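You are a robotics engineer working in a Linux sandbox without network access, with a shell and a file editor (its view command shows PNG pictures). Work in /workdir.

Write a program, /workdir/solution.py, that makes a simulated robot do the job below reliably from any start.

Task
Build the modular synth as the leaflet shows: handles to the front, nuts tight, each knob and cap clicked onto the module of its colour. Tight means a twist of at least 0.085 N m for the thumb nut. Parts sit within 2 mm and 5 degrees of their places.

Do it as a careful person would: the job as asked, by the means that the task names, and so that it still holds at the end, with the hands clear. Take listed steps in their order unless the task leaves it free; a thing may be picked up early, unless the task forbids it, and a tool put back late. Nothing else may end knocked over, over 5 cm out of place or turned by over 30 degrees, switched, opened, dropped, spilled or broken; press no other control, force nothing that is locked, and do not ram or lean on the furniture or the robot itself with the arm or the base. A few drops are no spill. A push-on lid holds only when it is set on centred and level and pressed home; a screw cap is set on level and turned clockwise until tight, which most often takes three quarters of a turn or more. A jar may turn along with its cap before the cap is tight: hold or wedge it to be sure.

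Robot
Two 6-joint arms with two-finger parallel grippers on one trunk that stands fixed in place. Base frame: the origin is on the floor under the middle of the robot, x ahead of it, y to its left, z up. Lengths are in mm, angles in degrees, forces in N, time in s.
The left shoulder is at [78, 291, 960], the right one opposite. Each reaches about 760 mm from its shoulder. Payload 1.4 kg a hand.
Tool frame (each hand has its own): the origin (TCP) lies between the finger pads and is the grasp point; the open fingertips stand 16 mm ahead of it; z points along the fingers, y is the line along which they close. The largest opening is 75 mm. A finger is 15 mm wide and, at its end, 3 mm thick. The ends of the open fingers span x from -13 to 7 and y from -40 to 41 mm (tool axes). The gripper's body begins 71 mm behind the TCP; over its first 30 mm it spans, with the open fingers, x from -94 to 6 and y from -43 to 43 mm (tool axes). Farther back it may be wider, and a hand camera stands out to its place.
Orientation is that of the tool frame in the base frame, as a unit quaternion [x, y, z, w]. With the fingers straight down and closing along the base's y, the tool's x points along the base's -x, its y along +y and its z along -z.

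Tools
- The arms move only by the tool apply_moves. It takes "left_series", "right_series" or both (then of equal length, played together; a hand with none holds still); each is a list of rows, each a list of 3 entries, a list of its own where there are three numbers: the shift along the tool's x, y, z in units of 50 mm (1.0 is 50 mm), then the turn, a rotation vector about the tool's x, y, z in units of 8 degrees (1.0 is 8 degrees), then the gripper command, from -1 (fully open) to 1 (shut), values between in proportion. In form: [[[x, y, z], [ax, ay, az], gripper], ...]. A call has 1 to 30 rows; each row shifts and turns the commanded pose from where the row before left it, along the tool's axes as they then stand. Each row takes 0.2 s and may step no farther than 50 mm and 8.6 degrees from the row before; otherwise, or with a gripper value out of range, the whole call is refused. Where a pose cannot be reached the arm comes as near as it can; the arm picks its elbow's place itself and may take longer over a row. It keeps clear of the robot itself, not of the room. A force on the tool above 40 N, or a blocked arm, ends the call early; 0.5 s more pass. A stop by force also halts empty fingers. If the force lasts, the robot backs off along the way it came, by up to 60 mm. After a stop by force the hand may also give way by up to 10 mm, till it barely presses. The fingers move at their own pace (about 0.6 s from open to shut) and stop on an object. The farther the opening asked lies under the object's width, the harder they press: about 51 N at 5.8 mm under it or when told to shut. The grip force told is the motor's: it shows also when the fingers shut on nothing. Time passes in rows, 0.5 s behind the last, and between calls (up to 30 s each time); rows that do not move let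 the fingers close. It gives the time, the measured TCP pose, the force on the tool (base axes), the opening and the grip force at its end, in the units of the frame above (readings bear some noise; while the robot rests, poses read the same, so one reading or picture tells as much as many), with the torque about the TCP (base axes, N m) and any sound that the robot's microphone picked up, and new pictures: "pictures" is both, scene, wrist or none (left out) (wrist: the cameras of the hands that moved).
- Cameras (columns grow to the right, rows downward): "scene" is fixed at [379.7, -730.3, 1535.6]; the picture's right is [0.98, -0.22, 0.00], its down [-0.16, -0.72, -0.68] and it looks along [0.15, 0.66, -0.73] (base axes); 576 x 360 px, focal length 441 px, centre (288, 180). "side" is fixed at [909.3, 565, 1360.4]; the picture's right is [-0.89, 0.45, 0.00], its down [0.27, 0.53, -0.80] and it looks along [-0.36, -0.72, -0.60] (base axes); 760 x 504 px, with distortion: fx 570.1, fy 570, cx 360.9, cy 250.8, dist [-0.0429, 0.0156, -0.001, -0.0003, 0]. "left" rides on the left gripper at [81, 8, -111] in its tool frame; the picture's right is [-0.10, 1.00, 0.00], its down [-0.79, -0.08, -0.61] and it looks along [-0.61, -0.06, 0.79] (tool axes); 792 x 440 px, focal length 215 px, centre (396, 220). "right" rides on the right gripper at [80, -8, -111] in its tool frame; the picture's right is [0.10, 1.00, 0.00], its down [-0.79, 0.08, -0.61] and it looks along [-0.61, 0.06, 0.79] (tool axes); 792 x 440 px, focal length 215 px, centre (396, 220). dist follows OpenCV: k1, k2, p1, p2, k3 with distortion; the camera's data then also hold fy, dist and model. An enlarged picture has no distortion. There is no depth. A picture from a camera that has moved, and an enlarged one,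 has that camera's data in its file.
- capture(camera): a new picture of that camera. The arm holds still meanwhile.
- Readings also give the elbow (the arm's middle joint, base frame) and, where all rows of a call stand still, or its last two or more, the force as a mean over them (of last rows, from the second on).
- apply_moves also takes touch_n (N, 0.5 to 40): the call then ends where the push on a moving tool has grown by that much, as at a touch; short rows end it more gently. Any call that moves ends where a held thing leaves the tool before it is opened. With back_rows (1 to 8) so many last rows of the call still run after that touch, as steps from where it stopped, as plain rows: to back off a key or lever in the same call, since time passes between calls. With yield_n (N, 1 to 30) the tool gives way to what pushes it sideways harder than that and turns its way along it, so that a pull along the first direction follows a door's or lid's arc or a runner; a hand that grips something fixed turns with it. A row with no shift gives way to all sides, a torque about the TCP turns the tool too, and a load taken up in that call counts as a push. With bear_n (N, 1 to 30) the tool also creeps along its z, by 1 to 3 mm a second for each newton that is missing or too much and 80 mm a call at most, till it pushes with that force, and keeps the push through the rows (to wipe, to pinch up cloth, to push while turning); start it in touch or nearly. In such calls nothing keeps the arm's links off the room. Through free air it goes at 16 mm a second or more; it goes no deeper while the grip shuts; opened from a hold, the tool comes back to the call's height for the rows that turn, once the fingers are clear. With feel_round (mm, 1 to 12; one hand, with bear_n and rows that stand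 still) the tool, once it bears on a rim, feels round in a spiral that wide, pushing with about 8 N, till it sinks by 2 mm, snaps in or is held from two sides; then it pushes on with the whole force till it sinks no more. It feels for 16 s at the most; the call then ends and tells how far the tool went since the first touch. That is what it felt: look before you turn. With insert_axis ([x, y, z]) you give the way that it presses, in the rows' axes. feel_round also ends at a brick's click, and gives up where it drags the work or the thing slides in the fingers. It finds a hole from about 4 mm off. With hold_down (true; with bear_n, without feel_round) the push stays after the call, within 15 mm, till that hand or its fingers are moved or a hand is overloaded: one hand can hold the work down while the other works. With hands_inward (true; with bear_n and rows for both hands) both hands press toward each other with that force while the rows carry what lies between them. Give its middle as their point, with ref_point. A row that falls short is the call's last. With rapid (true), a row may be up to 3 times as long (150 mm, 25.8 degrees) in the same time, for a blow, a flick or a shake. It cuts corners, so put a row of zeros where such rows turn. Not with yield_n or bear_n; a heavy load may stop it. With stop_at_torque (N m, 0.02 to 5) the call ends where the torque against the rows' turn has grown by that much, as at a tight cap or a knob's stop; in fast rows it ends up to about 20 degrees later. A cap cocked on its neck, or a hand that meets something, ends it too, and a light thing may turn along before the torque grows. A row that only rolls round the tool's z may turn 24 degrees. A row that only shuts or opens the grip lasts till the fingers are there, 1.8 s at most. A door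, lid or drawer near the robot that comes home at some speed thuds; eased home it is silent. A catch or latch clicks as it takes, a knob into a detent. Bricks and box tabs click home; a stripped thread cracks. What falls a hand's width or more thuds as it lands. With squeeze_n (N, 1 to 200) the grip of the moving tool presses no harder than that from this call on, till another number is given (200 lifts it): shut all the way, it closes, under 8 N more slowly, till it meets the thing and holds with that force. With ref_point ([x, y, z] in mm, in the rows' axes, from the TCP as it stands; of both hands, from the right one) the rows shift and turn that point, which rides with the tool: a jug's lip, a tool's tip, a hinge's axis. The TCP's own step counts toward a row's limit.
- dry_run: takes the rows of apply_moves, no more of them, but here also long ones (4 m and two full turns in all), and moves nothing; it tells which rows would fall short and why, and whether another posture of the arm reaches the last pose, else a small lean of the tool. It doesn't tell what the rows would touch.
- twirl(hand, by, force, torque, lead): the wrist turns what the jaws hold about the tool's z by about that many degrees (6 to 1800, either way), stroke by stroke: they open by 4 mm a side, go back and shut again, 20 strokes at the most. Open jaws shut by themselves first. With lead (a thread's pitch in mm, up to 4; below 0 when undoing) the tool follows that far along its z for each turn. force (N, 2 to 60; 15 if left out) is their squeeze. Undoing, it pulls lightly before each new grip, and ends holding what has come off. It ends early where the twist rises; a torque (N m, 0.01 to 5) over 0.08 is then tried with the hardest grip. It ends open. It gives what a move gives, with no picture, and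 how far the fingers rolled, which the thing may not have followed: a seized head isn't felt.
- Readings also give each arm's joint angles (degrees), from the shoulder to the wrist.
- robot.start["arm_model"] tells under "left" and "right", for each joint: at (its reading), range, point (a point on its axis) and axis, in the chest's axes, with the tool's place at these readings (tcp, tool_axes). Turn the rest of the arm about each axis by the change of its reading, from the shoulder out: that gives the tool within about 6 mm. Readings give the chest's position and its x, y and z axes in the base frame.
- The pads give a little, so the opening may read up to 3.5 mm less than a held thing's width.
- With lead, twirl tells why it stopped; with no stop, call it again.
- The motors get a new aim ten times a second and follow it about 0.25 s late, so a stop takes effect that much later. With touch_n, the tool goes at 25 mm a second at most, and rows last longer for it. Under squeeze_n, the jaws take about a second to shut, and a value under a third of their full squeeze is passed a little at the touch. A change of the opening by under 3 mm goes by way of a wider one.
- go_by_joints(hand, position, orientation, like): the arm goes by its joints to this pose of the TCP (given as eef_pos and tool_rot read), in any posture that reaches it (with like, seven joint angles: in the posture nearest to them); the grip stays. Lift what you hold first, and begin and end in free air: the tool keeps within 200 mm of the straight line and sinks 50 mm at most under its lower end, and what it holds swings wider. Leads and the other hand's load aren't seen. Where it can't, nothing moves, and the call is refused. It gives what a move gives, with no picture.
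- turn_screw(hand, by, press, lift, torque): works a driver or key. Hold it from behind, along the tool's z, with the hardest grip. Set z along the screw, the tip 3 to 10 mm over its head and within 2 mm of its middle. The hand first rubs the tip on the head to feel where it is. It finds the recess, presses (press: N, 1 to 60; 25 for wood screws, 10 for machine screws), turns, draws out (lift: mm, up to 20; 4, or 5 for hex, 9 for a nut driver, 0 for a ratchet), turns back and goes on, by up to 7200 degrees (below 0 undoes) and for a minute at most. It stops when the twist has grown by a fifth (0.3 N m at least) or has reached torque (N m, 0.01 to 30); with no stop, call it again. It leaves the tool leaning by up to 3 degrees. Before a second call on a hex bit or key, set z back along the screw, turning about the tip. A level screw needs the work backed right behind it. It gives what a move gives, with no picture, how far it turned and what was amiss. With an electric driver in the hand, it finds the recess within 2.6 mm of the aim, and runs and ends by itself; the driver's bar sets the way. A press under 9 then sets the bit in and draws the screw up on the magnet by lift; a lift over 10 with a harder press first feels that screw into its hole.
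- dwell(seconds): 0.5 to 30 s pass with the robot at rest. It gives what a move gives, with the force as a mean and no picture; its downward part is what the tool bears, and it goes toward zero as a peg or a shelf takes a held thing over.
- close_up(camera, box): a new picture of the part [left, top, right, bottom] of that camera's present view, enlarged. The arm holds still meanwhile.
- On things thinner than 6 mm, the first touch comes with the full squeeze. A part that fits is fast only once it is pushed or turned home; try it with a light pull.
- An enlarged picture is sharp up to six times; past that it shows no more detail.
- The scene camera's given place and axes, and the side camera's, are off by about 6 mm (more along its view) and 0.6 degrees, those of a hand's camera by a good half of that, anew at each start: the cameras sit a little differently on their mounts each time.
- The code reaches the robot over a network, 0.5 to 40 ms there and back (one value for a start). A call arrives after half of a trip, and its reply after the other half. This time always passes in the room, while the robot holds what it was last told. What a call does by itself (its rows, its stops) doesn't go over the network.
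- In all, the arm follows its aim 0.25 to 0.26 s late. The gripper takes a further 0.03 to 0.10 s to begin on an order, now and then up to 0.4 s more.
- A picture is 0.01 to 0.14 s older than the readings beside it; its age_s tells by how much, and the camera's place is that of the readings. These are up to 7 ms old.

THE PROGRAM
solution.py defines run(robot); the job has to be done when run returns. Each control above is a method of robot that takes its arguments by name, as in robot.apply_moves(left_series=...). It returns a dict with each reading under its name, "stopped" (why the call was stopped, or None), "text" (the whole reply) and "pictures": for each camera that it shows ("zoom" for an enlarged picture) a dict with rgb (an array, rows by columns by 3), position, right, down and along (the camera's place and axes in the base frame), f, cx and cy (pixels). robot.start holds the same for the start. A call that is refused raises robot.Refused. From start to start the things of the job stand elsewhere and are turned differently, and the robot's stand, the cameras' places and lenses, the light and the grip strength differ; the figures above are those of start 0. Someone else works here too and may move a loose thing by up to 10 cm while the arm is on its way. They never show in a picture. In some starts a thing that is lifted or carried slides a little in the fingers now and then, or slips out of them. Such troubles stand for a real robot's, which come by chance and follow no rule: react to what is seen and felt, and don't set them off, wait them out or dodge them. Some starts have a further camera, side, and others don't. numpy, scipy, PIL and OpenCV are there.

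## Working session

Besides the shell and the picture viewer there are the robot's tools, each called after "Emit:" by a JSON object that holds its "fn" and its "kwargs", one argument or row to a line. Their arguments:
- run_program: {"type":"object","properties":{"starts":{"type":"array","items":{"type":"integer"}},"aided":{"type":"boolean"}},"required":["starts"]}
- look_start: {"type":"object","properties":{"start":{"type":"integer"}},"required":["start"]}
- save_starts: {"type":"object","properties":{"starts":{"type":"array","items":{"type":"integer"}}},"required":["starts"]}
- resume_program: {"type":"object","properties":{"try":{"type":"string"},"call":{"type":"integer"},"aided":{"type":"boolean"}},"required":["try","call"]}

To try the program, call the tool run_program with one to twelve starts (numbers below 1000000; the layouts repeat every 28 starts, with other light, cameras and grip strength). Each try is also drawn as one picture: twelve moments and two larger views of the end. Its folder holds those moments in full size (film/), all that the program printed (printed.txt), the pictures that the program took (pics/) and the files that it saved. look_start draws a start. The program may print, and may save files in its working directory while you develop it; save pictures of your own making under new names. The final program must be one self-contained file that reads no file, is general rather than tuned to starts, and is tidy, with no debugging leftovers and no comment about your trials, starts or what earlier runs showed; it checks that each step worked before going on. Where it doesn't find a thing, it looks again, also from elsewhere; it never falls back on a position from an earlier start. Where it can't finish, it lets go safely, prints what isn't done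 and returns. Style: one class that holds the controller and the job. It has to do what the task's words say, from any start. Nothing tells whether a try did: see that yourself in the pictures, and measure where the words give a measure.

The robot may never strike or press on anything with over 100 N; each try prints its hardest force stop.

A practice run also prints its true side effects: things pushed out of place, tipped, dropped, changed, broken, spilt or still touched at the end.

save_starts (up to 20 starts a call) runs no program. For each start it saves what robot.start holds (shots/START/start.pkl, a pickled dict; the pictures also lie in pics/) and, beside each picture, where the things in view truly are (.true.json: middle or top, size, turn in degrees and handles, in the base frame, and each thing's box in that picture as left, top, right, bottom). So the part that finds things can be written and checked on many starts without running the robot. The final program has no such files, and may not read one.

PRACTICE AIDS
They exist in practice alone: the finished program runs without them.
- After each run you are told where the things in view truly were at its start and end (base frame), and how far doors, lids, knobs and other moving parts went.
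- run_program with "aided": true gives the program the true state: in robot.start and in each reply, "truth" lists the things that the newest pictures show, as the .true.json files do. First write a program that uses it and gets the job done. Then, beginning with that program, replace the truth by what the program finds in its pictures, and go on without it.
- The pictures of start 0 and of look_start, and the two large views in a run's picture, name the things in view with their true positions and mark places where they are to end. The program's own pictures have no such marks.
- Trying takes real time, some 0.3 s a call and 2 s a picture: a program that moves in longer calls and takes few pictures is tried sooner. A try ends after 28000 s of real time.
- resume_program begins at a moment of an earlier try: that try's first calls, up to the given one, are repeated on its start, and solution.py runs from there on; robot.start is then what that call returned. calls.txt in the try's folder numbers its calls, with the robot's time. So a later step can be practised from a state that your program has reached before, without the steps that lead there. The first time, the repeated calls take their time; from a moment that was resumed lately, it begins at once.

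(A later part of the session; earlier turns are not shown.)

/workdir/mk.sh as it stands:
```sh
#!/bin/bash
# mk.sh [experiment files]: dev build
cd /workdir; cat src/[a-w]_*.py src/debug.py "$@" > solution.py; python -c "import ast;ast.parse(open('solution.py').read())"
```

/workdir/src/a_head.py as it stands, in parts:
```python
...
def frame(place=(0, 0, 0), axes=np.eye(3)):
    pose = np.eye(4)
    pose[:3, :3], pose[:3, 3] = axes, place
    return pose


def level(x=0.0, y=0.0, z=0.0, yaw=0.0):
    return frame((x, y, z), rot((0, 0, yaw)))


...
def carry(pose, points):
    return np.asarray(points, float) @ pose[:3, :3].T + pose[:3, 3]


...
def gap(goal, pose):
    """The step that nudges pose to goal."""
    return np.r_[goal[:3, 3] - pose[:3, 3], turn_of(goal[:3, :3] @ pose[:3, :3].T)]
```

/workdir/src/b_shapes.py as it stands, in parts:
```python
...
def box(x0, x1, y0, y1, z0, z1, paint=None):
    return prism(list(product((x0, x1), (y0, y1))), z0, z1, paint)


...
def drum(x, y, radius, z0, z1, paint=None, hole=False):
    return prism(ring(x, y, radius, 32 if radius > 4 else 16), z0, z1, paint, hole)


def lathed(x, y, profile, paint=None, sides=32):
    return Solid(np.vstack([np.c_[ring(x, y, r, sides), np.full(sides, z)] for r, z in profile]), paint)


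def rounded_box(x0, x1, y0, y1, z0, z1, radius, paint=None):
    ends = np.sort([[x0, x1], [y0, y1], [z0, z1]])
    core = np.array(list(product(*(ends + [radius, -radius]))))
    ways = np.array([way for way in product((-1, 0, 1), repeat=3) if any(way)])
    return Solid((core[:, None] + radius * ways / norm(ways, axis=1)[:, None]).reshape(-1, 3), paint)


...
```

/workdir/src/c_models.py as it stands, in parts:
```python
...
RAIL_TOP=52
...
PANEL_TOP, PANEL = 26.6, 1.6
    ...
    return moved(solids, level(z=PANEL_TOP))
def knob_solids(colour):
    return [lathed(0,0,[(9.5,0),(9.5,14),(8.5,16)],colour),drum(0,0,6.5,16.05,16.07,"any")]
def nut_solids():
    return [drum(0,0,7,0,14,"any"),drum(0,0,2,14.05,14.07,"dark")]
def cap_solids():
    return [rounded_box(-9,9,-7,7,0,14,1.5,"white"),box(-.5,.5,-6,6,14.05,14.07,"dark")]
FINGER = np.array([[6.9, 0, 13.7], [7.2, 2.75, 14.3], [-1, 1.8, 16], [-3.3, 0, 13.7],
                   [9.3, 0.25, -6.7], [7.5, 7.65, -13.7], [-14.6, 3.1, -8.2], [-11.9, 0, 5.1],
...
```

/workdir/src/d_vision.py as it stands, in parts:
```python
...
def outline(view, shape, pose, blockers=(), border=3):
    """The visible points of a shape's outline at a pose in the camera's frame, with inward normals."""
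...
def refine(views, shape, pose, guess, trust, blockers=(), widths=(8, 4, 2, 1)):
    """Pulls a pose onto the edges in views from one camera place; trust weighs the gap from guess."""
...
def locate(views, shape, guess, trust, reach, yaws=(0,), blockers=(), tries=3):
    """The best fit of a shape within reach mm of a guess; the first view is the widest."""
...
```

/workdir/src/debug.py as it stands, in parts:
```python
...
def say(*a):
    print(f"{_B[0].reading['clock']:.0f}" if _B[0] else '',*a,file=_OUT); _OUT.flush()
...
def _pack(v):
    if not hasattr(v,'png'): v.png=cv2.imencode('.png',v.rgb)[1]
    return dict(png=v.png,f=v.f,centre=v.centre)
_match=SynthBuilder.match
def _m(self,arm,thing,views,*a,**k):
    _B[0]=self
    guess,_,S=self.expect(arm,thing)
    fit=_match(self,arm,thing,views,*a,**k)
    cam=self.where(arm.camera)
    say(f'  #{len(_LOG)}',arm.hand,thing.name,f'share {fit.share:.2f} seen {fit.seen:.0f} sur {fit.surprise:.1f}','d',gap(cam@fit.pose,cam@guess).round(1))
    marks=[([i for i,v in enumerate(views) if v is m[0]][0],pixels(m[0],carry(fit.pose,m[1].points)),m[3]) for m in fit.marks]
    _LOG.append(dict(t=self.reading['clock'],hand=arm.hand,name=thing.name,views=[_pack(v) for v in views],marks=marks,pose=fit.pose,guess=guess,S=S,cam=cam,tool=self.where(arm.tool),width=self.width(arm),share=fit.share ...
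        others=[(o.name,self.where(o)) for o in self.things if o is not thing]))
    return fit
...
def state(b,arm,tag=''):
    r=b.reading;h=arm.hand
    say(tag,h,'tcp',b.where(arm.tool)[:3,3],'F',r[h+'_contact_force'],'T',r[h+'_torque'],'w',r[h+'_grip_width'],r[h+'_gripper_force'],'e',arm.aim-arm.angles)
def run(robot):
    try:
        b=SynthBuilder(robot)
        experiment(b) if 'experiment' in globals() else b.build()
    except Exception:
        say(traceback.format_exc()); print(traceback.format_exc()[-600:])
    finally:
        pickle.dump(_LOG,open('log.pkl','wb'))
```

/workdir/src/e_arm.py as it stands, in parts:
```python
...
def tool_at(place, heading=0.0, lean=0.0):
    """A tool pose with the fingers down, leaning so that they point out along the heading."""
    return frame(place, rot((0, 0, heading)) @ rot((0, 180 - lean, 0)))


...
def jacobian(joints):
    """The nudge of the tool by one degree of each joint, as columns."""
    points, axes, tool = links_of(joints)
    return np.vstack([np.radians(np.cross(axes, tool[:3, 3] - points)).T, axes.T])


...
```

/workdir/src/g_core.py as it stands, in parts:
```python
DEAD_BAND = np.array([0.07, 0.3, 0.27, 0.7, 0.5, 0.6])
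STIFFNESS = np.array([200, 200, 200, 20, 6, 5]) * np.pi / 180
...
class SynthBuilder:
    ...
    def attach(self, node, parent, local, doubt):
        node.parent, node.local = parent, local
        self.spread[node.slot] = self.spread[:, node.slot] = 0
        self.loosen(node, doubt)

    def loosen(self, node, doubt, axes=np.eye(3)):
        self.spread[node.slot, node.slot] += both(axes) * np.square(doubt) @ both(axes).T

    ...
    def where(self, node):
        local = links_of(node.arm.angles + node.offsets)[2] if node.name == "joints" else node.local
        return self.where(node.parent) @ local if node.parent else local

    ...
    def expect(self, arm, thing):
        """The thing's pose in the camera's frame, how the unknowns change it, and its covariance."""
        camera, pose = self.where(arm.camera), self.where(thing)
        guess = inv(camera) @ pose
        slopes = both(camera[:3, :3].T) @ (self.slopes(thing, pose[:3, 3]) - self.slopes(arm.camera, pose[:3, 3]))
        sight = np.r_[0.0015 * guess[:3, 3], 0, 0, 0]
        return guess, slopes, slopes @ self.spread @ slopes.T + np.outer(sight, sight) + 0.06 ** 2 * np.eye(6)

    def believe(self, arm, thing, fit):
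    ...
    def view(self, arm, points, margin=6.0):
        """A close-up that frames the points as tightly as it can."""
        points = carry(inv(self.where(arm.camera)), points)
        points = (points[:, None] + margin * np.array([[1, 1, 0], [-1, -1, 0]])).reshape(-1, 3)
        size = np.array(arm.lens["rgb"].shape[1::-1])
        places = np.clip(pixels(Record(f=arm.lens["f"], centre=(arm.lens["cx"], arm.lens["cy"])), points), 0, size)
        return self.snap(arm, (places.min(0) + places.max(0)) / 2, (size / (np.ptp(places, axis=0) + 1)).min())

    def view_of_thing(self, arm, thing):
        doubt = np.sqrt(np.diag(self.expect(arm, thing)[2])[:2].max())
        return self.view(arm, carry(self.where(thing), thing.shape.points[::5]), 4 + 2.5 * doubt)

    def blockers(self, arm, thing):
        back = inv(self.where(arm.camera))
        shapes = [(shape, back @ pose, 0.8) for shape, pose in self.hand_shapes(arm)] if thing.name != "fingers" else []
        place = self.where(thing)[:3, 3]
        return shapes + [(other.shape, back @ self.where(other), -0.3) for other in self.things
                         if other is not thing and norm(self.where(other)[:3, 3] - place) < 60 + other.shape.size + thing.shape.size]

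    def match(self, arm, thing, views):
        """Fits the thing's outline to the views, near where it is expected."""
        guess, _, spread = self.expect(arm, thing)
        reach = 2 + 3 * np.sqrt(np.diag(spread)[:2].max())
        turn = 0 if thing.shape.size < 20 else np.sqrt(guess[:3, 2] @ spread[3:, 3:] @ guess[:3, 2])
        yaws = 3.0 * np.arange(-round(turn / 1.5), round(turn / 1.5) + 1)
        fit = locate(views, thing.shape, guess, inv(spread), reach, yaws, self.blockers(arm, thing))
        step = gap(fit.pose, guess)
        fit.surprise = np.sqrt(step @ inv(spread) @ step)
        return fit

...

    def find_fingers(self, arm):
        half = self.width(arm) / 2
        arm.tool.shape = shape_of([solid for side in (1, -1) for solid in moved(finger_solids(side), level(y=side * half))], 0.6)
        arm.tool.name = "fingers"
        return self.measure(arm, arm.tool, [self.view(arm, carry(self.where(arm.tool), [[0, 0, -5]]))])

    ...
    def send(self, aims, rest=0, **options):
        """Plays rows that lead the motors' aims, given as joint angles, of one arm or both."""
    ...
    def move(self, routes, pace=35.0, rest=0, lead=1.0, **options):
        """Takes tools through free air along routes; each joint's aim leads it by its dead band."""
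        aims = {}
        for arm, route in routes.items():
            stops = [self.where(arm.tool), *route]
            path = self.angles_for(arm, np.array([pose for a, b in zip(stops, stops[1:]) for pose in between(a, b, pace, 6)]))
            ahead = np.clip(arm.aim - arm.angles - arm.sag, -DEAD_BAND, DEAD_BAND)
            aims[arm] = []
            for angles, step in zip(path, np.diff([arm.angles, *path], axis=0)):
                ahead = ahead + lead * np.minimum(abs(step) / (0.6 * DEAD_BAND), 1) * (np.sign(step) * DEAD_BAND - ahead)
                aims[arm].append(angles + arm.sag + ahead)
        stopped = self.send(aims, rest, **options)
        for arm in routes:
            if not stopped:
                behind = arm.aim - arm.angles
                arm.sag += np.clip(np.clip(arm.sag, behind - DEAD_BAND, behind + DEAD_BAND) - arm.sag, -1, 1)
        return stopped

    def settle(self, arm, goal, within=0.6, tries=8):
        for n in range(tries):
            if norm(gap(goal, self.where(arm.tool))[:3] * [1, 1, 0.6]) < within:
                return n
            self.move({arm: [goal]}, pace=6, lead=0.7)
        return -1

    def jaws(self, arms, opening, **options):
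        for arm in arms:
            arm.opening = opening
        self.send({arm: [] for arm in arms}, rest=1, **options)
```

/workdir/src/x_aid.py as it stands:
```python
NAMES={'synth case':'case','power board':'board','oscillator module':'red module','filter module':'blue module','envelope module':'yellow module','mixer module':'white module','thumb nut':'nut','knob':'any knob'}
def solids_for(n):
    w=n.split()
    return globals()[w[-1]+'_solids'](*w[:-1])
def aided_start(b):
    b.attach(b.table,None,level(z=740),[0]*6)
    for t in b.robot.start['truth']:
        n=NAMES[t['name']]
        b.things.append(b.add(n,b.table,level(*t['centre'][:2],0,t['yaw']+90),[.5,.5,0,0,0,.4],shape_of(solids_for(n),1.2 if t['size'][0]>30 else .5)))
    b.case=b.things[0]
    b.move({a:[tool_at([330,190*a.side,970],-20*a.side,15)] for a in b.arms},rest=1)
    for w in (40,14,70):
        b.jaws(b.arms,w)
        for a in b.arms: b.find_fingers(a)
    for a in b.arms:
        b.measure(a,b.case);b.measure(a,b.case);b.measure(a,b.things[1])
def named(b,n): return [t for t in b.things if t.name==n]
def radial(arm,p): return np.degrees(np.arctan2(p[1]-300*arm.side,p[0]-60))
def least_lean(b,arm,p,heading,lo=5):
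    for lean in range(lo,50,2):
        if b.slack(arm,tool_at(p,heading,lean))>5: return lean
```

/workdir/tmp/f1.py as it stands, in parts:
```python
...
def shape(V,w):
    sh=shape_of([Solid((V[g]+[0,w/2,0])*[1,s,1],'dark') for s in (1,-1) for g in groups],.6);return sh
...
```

View /workdir/tmp/a.png

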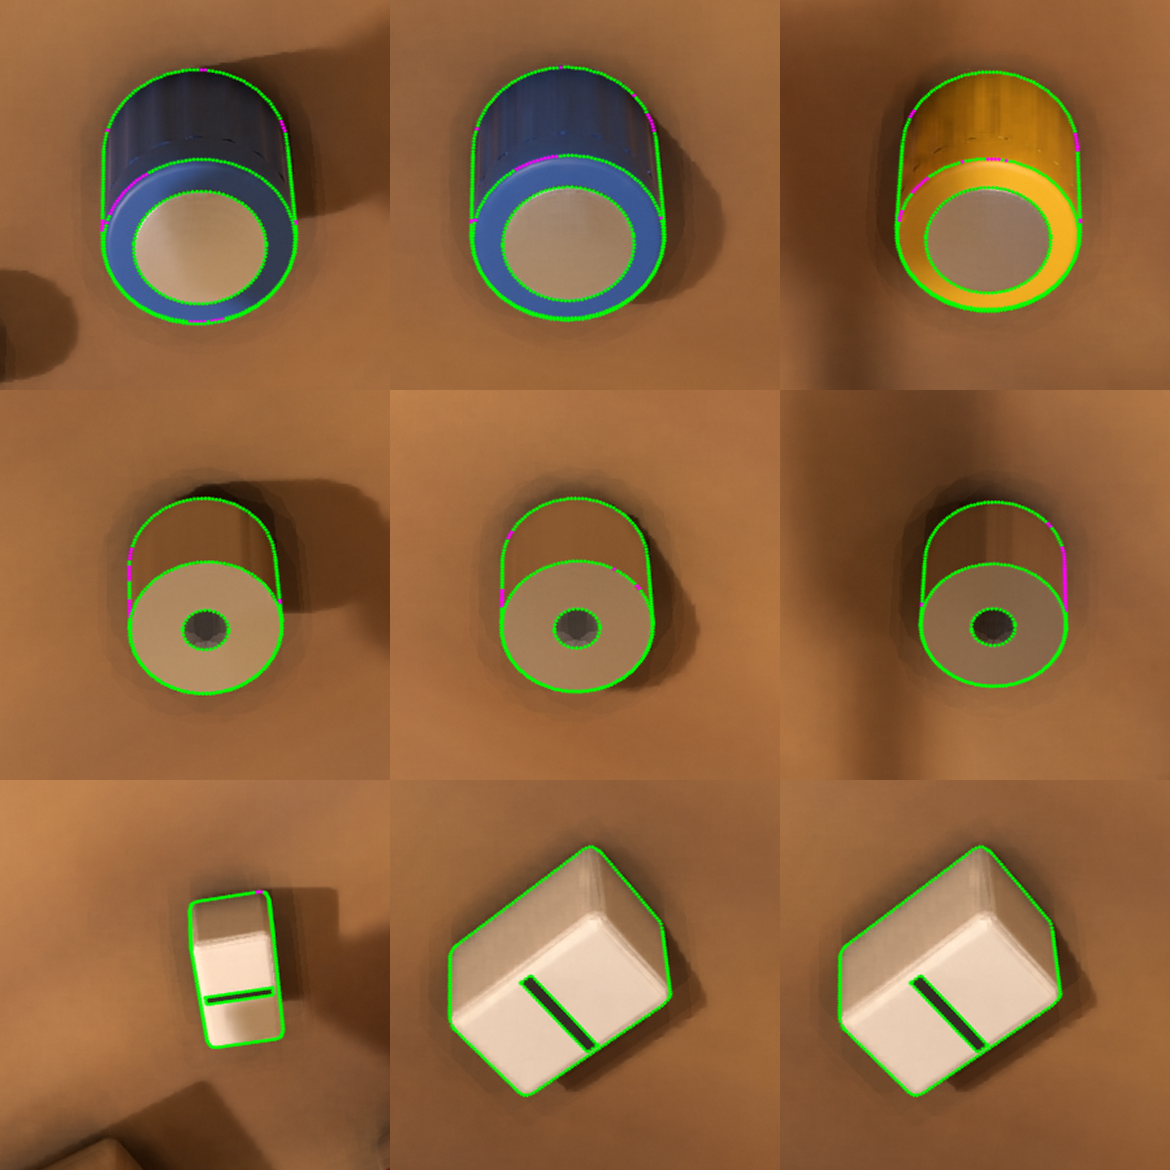

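```bash
cd /workdir && python - <<'E'
s=open('src/c_models.py').read()
a=s.index('def knob_solids');b=s.index('FINGER =')
s=s[:a]+'''def knob_solids(colour):
    return [lathed(0, 0, [(9.58, 0), (9.55, 15), (9.3, 15.6), (8.6, 15.95)], colour), drum(0, 0, 6.5, 16.03, 16.05, "any")]
def nut_solids():
    return [drum(0, 0, 7.53, 3, 13.9, "any"), drum(0, 0, 7.53, 13.98, 14, "white"), drum(0, 0, 2.3, 14.03, 14.05, "dark"), drum(0, 0, 4.5, 0, 3)]
def cap_solids():
    return [rounded_box(-9.9, 9.9, -6.45, 6.45, 0, 13.7, 1.25, "any"), box(-0.67, 0.67, -5.4, 5.4, 13.76, 13.78, "dark")]
'''+s[b:]
open('src/c_models.py','w').write(s)
s=open('src/g_core.py').read()
a=s.index('    def view_of_thing');b=s.index('    def blockers')
s=s[:a]+'''    def views_of(self, arm, thing, pose, margin):
        """A close-up of the whole thing at a pose in the camera's frame, and of its halves if that is coarse."""
        lens = Record(rgb=arm.lens["rgb"], f=arm.lens["f"], centre=(arm.lens["cx"], arm.lens["cy"]), blockers=[])
        points = outline(lens, thing.shape, pose, self.blockers(arm, thing)).points
        if len(points) < 8:
            points = thing.shape.points
        pose = self.where(arm.camera) @ pose
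        views = [self.view(arm, carry(pose, points), margin)]
        if views[0].f < 2.5 * lens.f and margin < 12:
            length = points[:, np.ptp(points, axis=0).argmax()]
            half = length > (length.min() + length.max()) / 2
            views += [self.view(arm, carry(pose, part), 3) for part in (points[half], points[~half])]
        return views

'''+s[b:]
a=s.index('    def match');b=s.index('    def find_fingers')
s=s[:a]+'''    def match(self, arm, thing, views=None):
        """Fits the thing's outline to pictures, near where it is expected."""
        guess, _, spread = self.expect(arm, thing)
        reach = 2 + 3 * np.sqrt(np.diag(spread)[:2].max())
        turn = 0 if thing.shape.size < 10 else np.sqrt(guess[:3, 2] @ spread[3:, 3:] @ guess[:3, 2])
        stride = 200 / max(thing.shape.size, 20)
        yaws = stride * np.arange(-round(2 * turn / stride), round(2 * turn / stride) + 1)
        blockers = self.blockers(arm, thing)
        shown = views or self.views_of(arm, thing, guess, reach + 1)
        fit = locate(shown, thing.shape, guess, inv(spread), reach, yaws, blockers)
        if reach > 11 and not views and fit.share > 0.3:
            shown = self.views_of(arm, thing, fit.pose, 6)
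            fit = refine(shown, thing.shape, fit.pose, guess, inv(spread), blockers, (8, 5, 3, 1.5, 1))
        step = gap(fit.pose, guess)
        fit.surprise, fit.views = np.sqrt(step @ inv(spread) @ step), shown
        return fit

    def measure(self, arm, thing, views=None):
        fit = self.match(arm, thing, views)
        found = fit.share > 0.45 and fit.seen > 12
        if found:
            self.believe(arm, thing, fit)
        return found

'''+s[b:]
s=s.replace("arm.sag += np.clip(np.clip(arm.sag, behind - DEAD_BAND, behind + DEAD_BAND) - arm.sag, -1, 1)","arm.sag += 0.3 * np.clip(np.clip(arm.sag, behind - DEAD_BAND, behind + DEAD_BAND) - arm.sag, -1, 1)")
open('src/g_core.py','w').write(s)
s=open('src/debug.py').read()
s=s.replace("def _m(self,arm,thing,views,*a,**k):","def _m(self,arm,thing,*a,**k):").replace("fit=_match(self,arm,thing,views,*a,**k)","fit=_match(self,arm,thing,*a,**k);views=fit.views").replace("held=arm.held is thing,","held=arm.held is thing,angles=arm.angles,aim=arm.aim,")
s=s.replace("def run(robot):",'''def pic(b,arm,points,tag,margin=10):
    v=b.view(arm,points,margin);say(f'  #{len(_LOG)} pic',tag)
    _LOG.append(dict(hand=arm.hand,name=tag,views=[_pack(v)],marks=[],share=0))
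def checkpoint(b,name):
    r=b.robot;b.robot=None;pickle.dump((b.nodes,b.spread,b.__dict__),open(name+'.ck','wb'));b.robot=r;say('CHECKPOINT',name,b.reading['clock'])
def run(robot):''')
open('src/debug.py','w').write(s)
E
cat > src/x_man.py <<'E'
PAD=np.array([1,0,8.])
def grip_at(p,heading,lean): return tool_at(p,heading,lean)@frame(-PAD)
def up(T,z): return level(z=z)@T
def travel(b,arm,G,height=880):
    A=b.where(arm.tool)
    b.move({arm:[up(A,max(0,height-A[2,3])),up(G,max(0,height-G[2,3])),up(G,8),G]},rest=1)
def pick(b,arm,t,grip,width,**k):
    arm.opening=width+18
    travel(b,arm,up(b.where(t)@grip,45));b.measure(arm,t)
    b.move({arm:[up(b.where(t)@grip,25),b.where(t)@grip]},pace=8);b.measure(arm,t)
    say('settle',b.settle(arm,b.where(t)@grip,1.2));state(b,arm,'pre')
    b.jaws([arm],0,**k);state(b,arm,'shut')
    b.attach(t,arm.tool,inv(b.where(arm.tool))@b.where(t),[.5,2,.5,1,1,2]);arm.held=t
    b.measure(arm,t)
    b.move({arm:[up(b.where(arm.tool),20)]},pace=8);state(b,arm,'lifted')
    b.loosen(t,[.5,.5,.5,1,2,1]);b.measure(arm,t);say('in hand',gap(inv(t.local),grip))
def align(b,arm,t,host,seat,z):
    goal=lambda z:up(b.where(host)@seat,z)@inv(t.local)
    travel(b,arm,goal(z+22),865);b.loosen(host,[1,1,0,0,0,1]);b.measure(arm,host)
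    b.loosen(t,[.3,.3,.3,.5,1,.5]);b.measure(arm,t)
    b.move({arm:[goal(z+15),goal(z)]},pace=6);b.measure(arm,host)
    say('settle',b.settle(arm,goal(z),.7));off(b,arm,t,host,seat)
    return goal
def off(b,arm,t,host,seat):
    r=b.reading;h=arm.hand
    say('off',gap(inv(b.where(host)@seat)@b.where(t),np.eye(4)).round(1),'F',r[h+'_contact_force'],'T',r[h+'_torque'],'w',r[h+'_grip_width'])
def wrench(arm,F,T=(0,0,0)):
    J=jacobian(arm.angles)*np.array([.18/np.pi]*3+[1]*3)[:,None]
    return J.T@np.r_[F,T]/STIFFNESS
def slow(b,arm,G,pace=2,**k):
    sag=arm.sag.copy();b.move({arm:[G]},pace=pace,**k);arm.sag=sag
def release(b,arm,t,host,seat,w):
    b.send({arm:[arm.angles+arm.sag]})
    b.jaws([arm],w+12);arm.held=None
    b.attach(t,host,seat,[.7,.7,2,1,1,.5]);b.measure(arm,t)
    b.move({arm:[up(b.where(arm.tool),50)]},pace=12)
    b.loosen(host,[.5,.5,0,0,0,.5]);b.measure(arm,host);b.measure(arm,t);off(b,arm,t,host,seat)
E
cat > tmp/x2.py <<'E'
def experiment(b):
    aided_start(b);L,R=b.arms;case=b.case
    for G in (tool_at([400,60,900],-60,10),tool_at([420,100,900],30,30)): b.move({L:[G]},rest=1);b.measure(L,case)
    b.move({R:[tool_at([330,-200,880],40,30)]})
    t=named(b,'board')[0];pick(b,L,t,grip_at([0,0,12],0,12),22)
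    seat=level(z=10.4);goal=align(b,L,t,case,seat,10)
    for z in (6,3,0,-3): slow(b,L,goal(z));off(b,L,t,case,seat)
    release(b,L,t,case,seat,22)
    t=red=named(b,'red module')[0];pick(b,L,t,grip_at([-47,0,PANEL_TOP+13],0,15),14)
    seat=level(0,76.5,RAIL_TOP-25);goal=align(b,L,t,case,seat,13)
    for z in (8,6,3,0,-3): slow(b,L,goal(z));off(b,L,t,case,seat)
    release(b,L,t,case,seat,14)
    t=named(b,'any knob')[4];b.attach(t,b.table,level(*t.local[:2,3]),[1,1,0,0,0,0]);pick(b,L,t,grip_at([0,0,11],0,15),19)
    seat=level(26,0,PANEL_TOP+2,-20);goal=align(b,L,t,red,seat,14)
    b.move({R:[tool_at([470,-10,850],75,25)]});b.measure(R,case);b.measure(R,red)
    for z in (11,8,5,2,0):
        slow(b,L,goal(z));off(b,L,t,red,seat);pic(b,R,[b.where(t)[:3,3]],f'z{z}')
    a=L.aim
    for F in (4,8,12,16,20,25):
        b.send({L:[a+wrench(L,[0,0,-F+2]),a+wrench(L,[0,0,-F])]});say('F',F);off(b,L,t,red,seat)
    pic(b,R,[b.where(t)[:3,3]],'pressed')
    release(b,L,t,red,seat,19);pic(b,R,[b.where(t)[:3,3]],'free')
    t=named(b,'nut')[1];b.attach(t,b.table,level(*t.local[:2,3]),[1,1,0,0,0,0]);pick(b,L,t,grip_at([0,0,11],0,18),14)
    seat=level(61.25,76.5,RAIL_TOP+1.6,40);goal=align(b,L,t,case,seat,11)
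    for z in (8,5,2,0):
        slow(b,L,goal(z));off(b,L,t,case,seat);pic(b,R,[b.where(t)[:3,3]],f'z{z}')
    for k in range(1,7):
        slow(b,L,b.where(case)@seat@level(yaw=-20*k)@inv(t.local));off(b,L,t,case,seat)
    pic(b,R,[b.where(t)[:3,3]],'turned')
    release(b,L,t,case,seat,14);pic(b,R,[b.where(t)[:3,3]],'free')
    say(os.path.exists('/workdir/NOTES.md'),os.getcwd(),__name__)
E
./mk.sh src/x_aid.py src/x_man.py tmp/x2.py
```

```text
(no output)
```

Emit:
{"fn": "run_program", "kwargs": {
  "starts": [2],
  "aided": true
}}

```text
start 2: the program ran to its end; ended at 179 s after 226 calls; force stops 0; side effects: none; picture: runs/010_start2/film.png
truly, at the start (base frame, mm): synth case middle [475.0, 42.0, 770.0], turned -97.0 degrees; power board middle [326.0, 52.0, 747.0], turned -106.0 degrees; oscillator module middle [535.0, 327.0, 763.0], turned -88.0 degrees; filter module middle [510.0, -260.0, 763.0], turned -86.0 degrees; envelope module middle [500.0, 237.0, 763.0], turned 86.0 degrees; mixer module middle [537.0, -162.0, 763.0], turned -66.0 degrees; thumb nut middle [336.0, -140.0, 747.0], turned 125.0 degrees; thumb nut middle [339.0, 340.0, 747.0], turned 122.0 degrees; thumb nut middle [334.0, 178.0, 747.0], turned 95.0 degrees; thumb nut middle [280.0, 204.0, 747.0], turned 122.0 degrees; knob middle [383.0, -176.0, 748.0], turned -108.0 degrees; knob middle [433.0, -161.0, 748.0], turned -62.0 degrees; knob middle [334.0, -90.0, 748.0], turned -74.0 degrees; knob middle [340.0, 216.0, 748.0], turned 128.0 degrees; knob middle [403.0, 214.0, 748.0], turned -110.0 degrees; knob middle [406.0, -119.0, 748.0], turned -69.0 degrees
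truly, at the end (base frame, mm): synth case middle [475.0, 42.0, 770.0], turned -97.0 degrees; power board middle [448.0, 89.0, 782.0], turned -97.0 degrees; oscillator module middle [507.0, 326.0, 763.0], turned -90.0 degrees; filter module middle [510.0, -260.0, 763.0], turned -86.0 degrees; envelope module middle [492.0, 237.0, 763.0], turned 86.0 degrees; mixer module middle [537.0, -162.0, 763.0], turned -66.0 degrees; thumb nut middle [336.0, -140.0, 747.0], turned 125.0 degrees; thumb nut middle [548.0, 99.0, 799.0], turned 39.0 degrees; thumb nut middle [334.0, 178.0, 747.0], turned 95.0 degrees; thumb nut middle [280.0, 204.0, 747.0], turned 122.0 degrees; knob middle [383.0, -176.0, 748.0], turned -108.0 degrees; knob middle [433.0, -161.0, 748.0], turned -62.0 degrees; knob middle [334.0, -90.0, 748.0], turned -74.0 degrees; knob middle [340.0, 216.0, 748.0], turned 128.0 degrees; knob middle [503.0, 109.0, 756.0], turned -137.0 degrees; knob middle [406.0, -119.0, 748.0], turned -69.0 degrees
```

```bash
cd /workdir && cut -c1-170 runs/010_start2/o.txt | tail -n +7 | head -150
```

```text
7   #6 left case share 0.89 seen 980 sur 1.5 d [ -8.1  12.3 -13.5   2.2   2.   -0.9]
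7   #7 left case share 0.89 seen 1002 sur 0.2 d [ 0. -0. -0.  0.  0.  0.]
7   #8 left board share 0.94 seen 1010 sur 2.0 d [-0.7  0.6  0.  -0.1  0.   0.3]
7   #9 right case share 0.85 seen 744 sur 1.4 d [-13.1  -4.8 -10.2  -1.5   1.7   1.8]
7   #10 right case share 0.85 seen 753 sur 0.2 d [-0.  0. -0. -0.  0.  0.]
7   #11 right board share 0.86 seen 655 sur 4.5 d [ 0.6 -0.4 -0.9  0.1 -0.2  0.1]
12   #12 left case share 0.85 seen 2116 sur 2.4 d [ 0.4 -2.3  3.3 -0.2 -0.4 -0.2]
17   #13 left case share 0.85 seen 2283 sur 3.1 d [-0.3 -1.7 -0.4  0.2 -0.1 -0.2]
22   #14 left board share 0.92 seen 894 sur 3.0 d [-1.6  0.3  1.  -0.   0.4 -0.1]
24   #15 left board share 0.95 seen 825 sur 3.1 d [-0.4  0.3 -0.7  0.1  0.2 -0.1]
31 settle -1
31 pre left tcp [322.73  55.22 760.56] F [-1.2, 2.1, 30.2] T [-0.24, 0.08, 0.05] w 40.2 0.0 e [-0.16  1.29  0.67 -3.95  0.64  0.85]
32 shut left tcp [323.31  54.61 760.49] F [-1.9, 2.1, 30.3] T [-0.08, -0.03, 0.05] w 20.9 58.7 e [-0.08  1.34  0.56 -3.61  0.43  0.68]
32   #16 left board share 0.86 seen 1861 sur 7.0 d [-0.   1.9 -3.6  0.7  0.6  0.2]
33 lifted left tcp [326.85  51.99 773.31] F [-0.3, -0.9, -3.1] T [-0.06, 0.02, -0.01] w 20.9 59.0 e [-0.08 -0.37 -0.19  0.39  0.5   0.31]
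33   #17 left board share 0.80 seen 674 sur 0.8 d [ 0.3 -0.1 -0.4  0.1  0.3 -0. ]
33 in hand [-2.14  0.06  3.91 -0.12 -0.86 -0.08]
36   #18 left case share 0.70 seen 2004 sur 3.0 d [ 0.3 -0.7  2.1 -0.  -0.1 -0.2]
36   #19 left board share 0.69 seen 582 sur 0.7 d [-0.   0.   0.2 -0.1 -0.4 -0.1]
39   #20 left case share 0.70 seen 2140 sur 5.7 d [-0.6 -0.1 -0.9 -0.   0.   0.1]
45 settle -1
45 off [ 3.4 -1.1  8.8 -0.2 -0.3 -0. ] F [-5.1, 3.2, 3.7] T [-0.13, -0.06, -0.02] w 20.9
46 off [ 3.3 -1.1  8.2 -0.2 -0.5 -0. ] F [4.4, -3.2, 9.9] T [0.22, -0.09, 0.04] w 20.9
48 off [ 2.6 -0.6  6.5 -0.1 -0.7 -0. ] F [-0.9, -0.2, 18.2] T [-0.14, -0.09, -0.06] w 20.9
49 off [ 2.6 -0.2  6.1 -0.2 -0.8  0.1] F [0.2, 0.3, 23.7] T [0.14, -0.1, 0.04] w 20.9
51 off [ 2.1 -1.2  5.5 -0.2 -0.5 -0. ] F [-2.7, 2.3, 24.6] T [0.05, -0.05, -0.01] w 20.9
53   #21 left board share 0.84 seen 1686 sur 12.7 d [ 3.5 -1.3  7.5  1.4 11.2  0.1]
55   #22 left case share 0.51 seen 1599 sur 7.3 d [ 2.2  0.2  2.7 -0.2 -0.5  0.3]
55   #23 left board share 0.13 seen 121 sur 7.8 d [ 1.8 -0.3  1.4 -0.  -0.   0. ]
55 off [ 2.2 -0.7  6.4  0.  11.3  0.1] F [1.1, 0.0, -3.1] T [0.02, -0.04, -0.02] w 30.3
60   #24 left red module share 0.77 seen 369 sur 3.3 d [ 0.3  0.6  3.   0.2 -0.2 -0.7]
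62   #25 left red module share 0.17 seen 85 sur 8.8 d [ 0.1  2.6 -0.9 -0.  -0.1 -0.2]
77 settle -1
77 pre left tcp [502.84 324.69 791.04] F [0.1, -0.3, 25.2] T [-0.31, -0.59, 0.01] w 30.4 0.1 e [ 0.04  1.5   1.63  5.33  1.36 -0.35]
78 shut left tcp [494.68 325.85 785.55] F [1.3, 0.0, 19.1] T [-0.18, -0.34, -0.03] w 21.3 58.1 e [-0.04  1.07  1.24  4.32  1.09 -0.14]
78   #26 left red module share 0.64 seen 294 sur 14.2 d [-6.4  0.2 -3.6 -0.2  0.8 -1.5]
80 lifted left tcp [481.63 325.52 791.87] F [1.2, -0.4, -3.2] T [-0.07, -0.06, 0.03] w 21.3 58.1 e [ 0.14 -0.53  0.29  1.2   0.6  -0.07]
80   #27 left red module share 0.63 seen 308 sur 6.6 d [-1.6 -0.  -3.1  0.1  0.5 -0.1]
80 in hand [14.13 -1.28  4.15  0.13 -2.85  1.42]
83   #28 left case share 0.76 seen 2100 sur 2.8 d [-0.   1.  -1.6  0.  -0.  -0. ]
83   #29 left red module share 0.17 seen 84 sur 7.3 d [-0.7  1.   0.5 -2.1 -3.7 -2. ]
86   #30 left case share 0.75 seen 2034 sur 3.8 d [-1.3  0.1  0.6  0.   0.2 -0. ]
93 settle -1
93 off [-0.5  0.  12.5  0.   0.1 -0. ] F [5.5, -2.2, -0.6] T [0.05, 0.02, 0.03] w 21.1
94 off [-2.   0.2  5.9  0.1  0.3 -0. ] F [-5.6, 3.5, -0.2] T [0.05, 0.03, 0.0] w 21.1
95 off [-1.8  1.3  4.7  0.1  0.2  0.1] F [1.7, -0.9, 0.0] T [0.05, 0.05, -0.02] w 21.1
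96 off [-0.7  0.6  2.1  0.   0.2  0.1] F [-6.0, 1.5, 0.1] T [0.09, 0.02, 0.06] w 21.1
97 off [-1.6  1.  -1.3  0.1  0.4  0.1] F [-0.4, -0.4, 1.2] T [0.07, 0.04, 0.02] w 21.1
98 off [-1.6  1.1 -2.3  0.5  0.  -0.1] F [-0.3, -0.7, 6.1] T [0.16, 0.07, 0.03] w 21.0
100   #31 left red module share 0.21 seen 88 sur 3.0 d [ 0.1 -0.3  4.3 -2.1 -0.3  0. ]
102   #32 left case share 0.63 seen 1932 sur 4.9 d [ 1.8 -1.3  1.2 -0.3 -0.5 -0.2]
102   #33 left red module share 0.17 seen 76 sur 4.8 d [ 0.2 -1.3  8.4 -0.   1.5  0.1]
102 off [0. 0. 0. 0. 0. 0.] F [0.8, 0.6, -3.3] T [0.01, -0.03, -0.01] w 25.9
104   #34 left any knob share 0.96 seen 214 sur 1.0 d [-0.5  0.4  0.5 -0.   0.   0. ]
107   #35 left any knob share 0.87 seen 223 sur 1.1 d [ 0.4 -0.1 -0.3 -0.1  0.1  0. ]
108 settle 1
108 pre left tcp [401.77 214.5  757.94] F [-1.2, 0.0, -1.3] T [0.04, 0.03, 0.07] w 37.0 0.0 e [ 0.07 -0.14 -0.15 -0.44 -0.05 -0.25]
108 shut left tcp [402.77 214.51 758.18] F [0.4, -0.9, 0.5] T [0.09, 0.06, 0.03] w 18.0 59.2 e [ 0.05 -0.12 -0.13 -0.25 -0.11 -0.33]
108   #36 left any knob share 0.92 seen 164 sur 3.1 d [1.4 0.4 0.7 0.6 0.6 0.3]
110 lifted left tcp [401.85 214.3  777.29] F [0.4, 0.7, -2.2] T [0.01, -0.06, 0.01] w 18.0 59.3 e [ 0.04 -0.29 -0.32  0.8   0.19 -0.28]
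110   #37 left any knob share 0.95 seen 170 sur 0.6 d [ 0.3 -0.1 -0.2 -0.2  0.1  0.3]
110 in hand [-0.71  0.06 -1.37 -0.27 -0.96 -0.6 ]
113   #38 left red module share 0.13 seen 165 sur 5.6 d [ 5.5 -1.6  1.1  3.5  1.5 -0.6]
113   #39 left any knob share 0.93 seen 166 sur 0.2 d [-0.  -0.  -0.  -0.1  0.   0.2]
115   #40 left red module share 0.14 seen 164 sur 2.6 d [ 1.5  0.8  2.8  1.7 -0.5 -0.2]
118 settle 3
118 off [ 0.5 -0.1 13.5  0.1  0.  -0.1] F [4.7, -2.8, -0.5] T [0.05, 0.0, -0.01] w 18.0
120   #41 right case share 0.75 seen 1429 sur 3.7 d [-0.3  4.7  3.4  0.7 -0.4 -0. ]
120   #42 right red module share 0.14 seen 50 sur 6.5 d [-7.2 -0.5 -4.9 -0.3 -1.  -0.8]
121 off [ 0.3  0.5 11.6 -0.1 -0.  -0. ] F [5.3, -1.8, 0.7] T [0.05, 0.06, -0.03] w 18.0
121   #43 pic z11
123 off [ 2.2  0.1  7.9 -0.  -0.6 -0.1] F [-6.3, 3.1, 1.1] T [-0.03, -0.02, -0.03] w 18.0
123   #44 pic z8
124 off [-2.3 -0.9  2.9 -0.2  0.4 -0.2] F [-4.2, 2.0, 1.0] T [-0.07, -0.03, -0.07] w 18.0
124   #45 pic z5
125 off [ 0.3 -0.   2.2  0.2 -0.1 -0. ] F [-3.6, 1.0, 1.0] T [0.0, 0.05, -0.09] w 18.0
125   #46 pic z2
126 off [-2.1  0.  -2.3  0.   0.1 -0. ] F [1.3, -0.2, 1.5] T [0.02, 0.06, -0.03] w 18.0
126   #47 pic z0
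127 F 4
127 off [-3.6  0.4 -7.4 -0.1  0.6  0.1] F [-7.0, 2.9, 1.0] T [0.02, -0.03, -0.07] w 18.0
128 F 8
128 off [ -6.8  -0.9 -12.9  -0.1   1.5   0.3] F [-4.9, 1.4, 1.6] T [0.0, -0.07, -0.03] w 18.0
129 F 12
129 off [-10.1  -1.7 -19.1  -0.3   2.3   0.4] F [-3.5, 1.9, 0.7] T [0.03, 0.01, -0.06] w 18.0
130 F 16
130 off [-12.9  -1.8 -23.7  -0.6   3.1   0.3] F [-6.4, 2.6, 1.6] T [0.04, -0.02, -0.01] w 18.0
131 F 20
131 off [-16.4  -2.2 -28.4  -0.6   3.8   0.3] F [0.0, 0.2, 2.1] T [0.05, 0.04, -0.01] w 18.0
132 F 25
132 off [-18.7  -3.  -34.7  -0.7   4.2   0.3] F [0.2, 0.0, 2.2] T [0.06, 0.05, -0.03] w 18.0
132   #48 pic pressed
134   #49 left any knob share 0.35 seen 84 sur 8.1 d [ -6.2 -10.2   1.9  -1.1   3.8  -2.1]
135   #50 left red module share 0.18 seen 110 sur 6.6 d [ 2.5  5.  -8.5  0.6  0.1 -4.5]
135   #51 left any knob share 0.19 seen 31 sur 4.3 d [ 4.3 -0.1  8.4 -0.2  2.9  0.1]
135 off [0. 0. 0. 0. 0. 0.] F [1.6, -0.5, -2.6] T [-0.08, 0.0, 0.05] w 30.9
135   #52 pic free
139   #53 left nut share 0.96 seen 220 sur 0.7 d [-0.4  0.5 -0.2  0.   0.   0. ]
141   #54 left nut share 0.97 seen 247 sur 1.7 d [-0.1 -0.7 -0.2  0.   0.  -0. ]
143 settle 2
143 pre left tcp [336.55 340.3  758.16] F [0.2, 1.2, -2.7] T [0.02, -0.03, -0.01] w 31.6 0.0 e [-0.11 -0.48  0.38  0.22  0.04  0.45]
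144 shut left tcp [335.25 340.4  758.53] F [1.9, 0.9, 0.7] T [0.02, -0.03, -0.02] w 13.6 58.7 e [-0.15 -0.27  0.2   0.07  0.03  0.5 ]
144   #55 left nut share 0.98 seen 149 sur 1.2 d [ 0.3  0.3  0.5 -0.  -0.1  0.1]
145 lifted left tcp [336.65 341.13 779.58] F [0.4, -0.5, -3.9] T [0.04, -0.05, 0.02] w 13.6 58.6 e [-0.03 -0.37  0.12  0.61 -0.03  0.27]
145   #56 left nut share 0.95 seen 144 sur 0.3 d [ 0.2  0.  -0.1  0.  -0.1  0.1]
145 in hand [-2.42  0.02 -0.78 -0.07  0.36 -0.19]
149   #57 left case share 0.35 seen 292 sur 3.0 d [ 2.5 -2.8  0.  -0.1 -0.  -1.1]
149   #58 left nut share 0.90 seen 137 sur 0.2 d [-0. -0. -0. -0. -0.  0.]
151   #59 left case share 0.78 seen 650 sur 6.5 d [-1.6 -0.1 -2.1  0.9  0.4  0.1]
160 settle -1
160 off [ 2.6  5.   8.9  1.1 -0.5 -1.7] F [-1.9, 7.5, 1.2] T [-0.75, 0.22, -0.63] w 13.6
161 off [ 2.4  4.6  7.6  1.1 -0.3 -1.7] F [2.3, 7.2, 7.1] T [-0.8, 0.33, -0.64] w 13.6
161   #60 pic z8
162 off [ 2.2  4.1  7.2  0.8 -0.3 -1.6] F [-8.3, 12.4, 4.8] T [-0.91, 0.25, -0.69] w 13.6
162   #61 pic z5
164 off [ 1.9  4.7  5.7  0.8 -0.6 -1.5] F [2.7, 5.9, 15.0] T [-0.88, 0.32, -0.52] w 13.6
164   #62 pic z2
165 off [ 1.6  3.4  5.3  0.7 -0.8 -0.6] F [0.3, 3.9, 13.7] T [-0.35, -0.03, -0.34] w 13.6
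165   #63 pic z0
167 off [  3.7   1.2   5.7   0.3  -1.3 -18.1] F [-0.3, 2.4, 9.5] T [0.05, 0.01, 0.08] w 13.6
168 off [  4.   -2.1   5.2   0.3  -1.8 -37.5] F [4.1, 0.4, 11.0] T [0.05, -0.01, 0.07] w 13.6
169 off [  3.7  -4.4   4.8  -0.3  -1.1 -57.4] F [-6.1, 3.1, 10.5] T [0.06, -0.07, 0.07] w 13.6
171 off [  1.   -7.9   0.1  -0.9  -0.8 -77.4] F [-7.4, 3.1, 3.7] T [0.04, -0.1, 0.09] w 13.5
172 off [  0.8  -7.8  -0.1  -1.1  -1.1 -97.5] F [-6.7, 2.8, 3.8] T [0.02, -0.07, 0.04] w 13.5
174 off [   0.    -9.5    0.4   -0.8   -1.7 -118.3] F [4.6, -1.8, 9.1] T [0.01, -0.08, 0.07] w 13.5
174   #64 pic turned
176   #65 left nut share 0.87 seen 223 sur 10.5 d [ 5.9 -8.9  2.3  0.1 -0.1 -0.1]
178   #66 left case share 0.41 seen 693 sur 9.7 d [ 6.4  0.9 -2.  -0.7 -0.5  0.4]
178   #67 left nut share 0.88 seen 191 sur 4.5 d [-2.6 -1.1 -1.5 -0.   0.1  0.4]
178 off [-0.3 -5.2  1.4  0.2 -0.1  0. ] F [6.0, 1.5, -11.7] T [0.46, 0.17, 0.21] w 25.3
178   #68 pic free
178 True /workdir/runs/010_start2 <run_path>
```

```bash
cd /workdir && python lv.py 010 3 0.66 15.0 17.0 20 21.0 22.0 24 25 26 36 55 60 63 67
```

```text
(no output)
```

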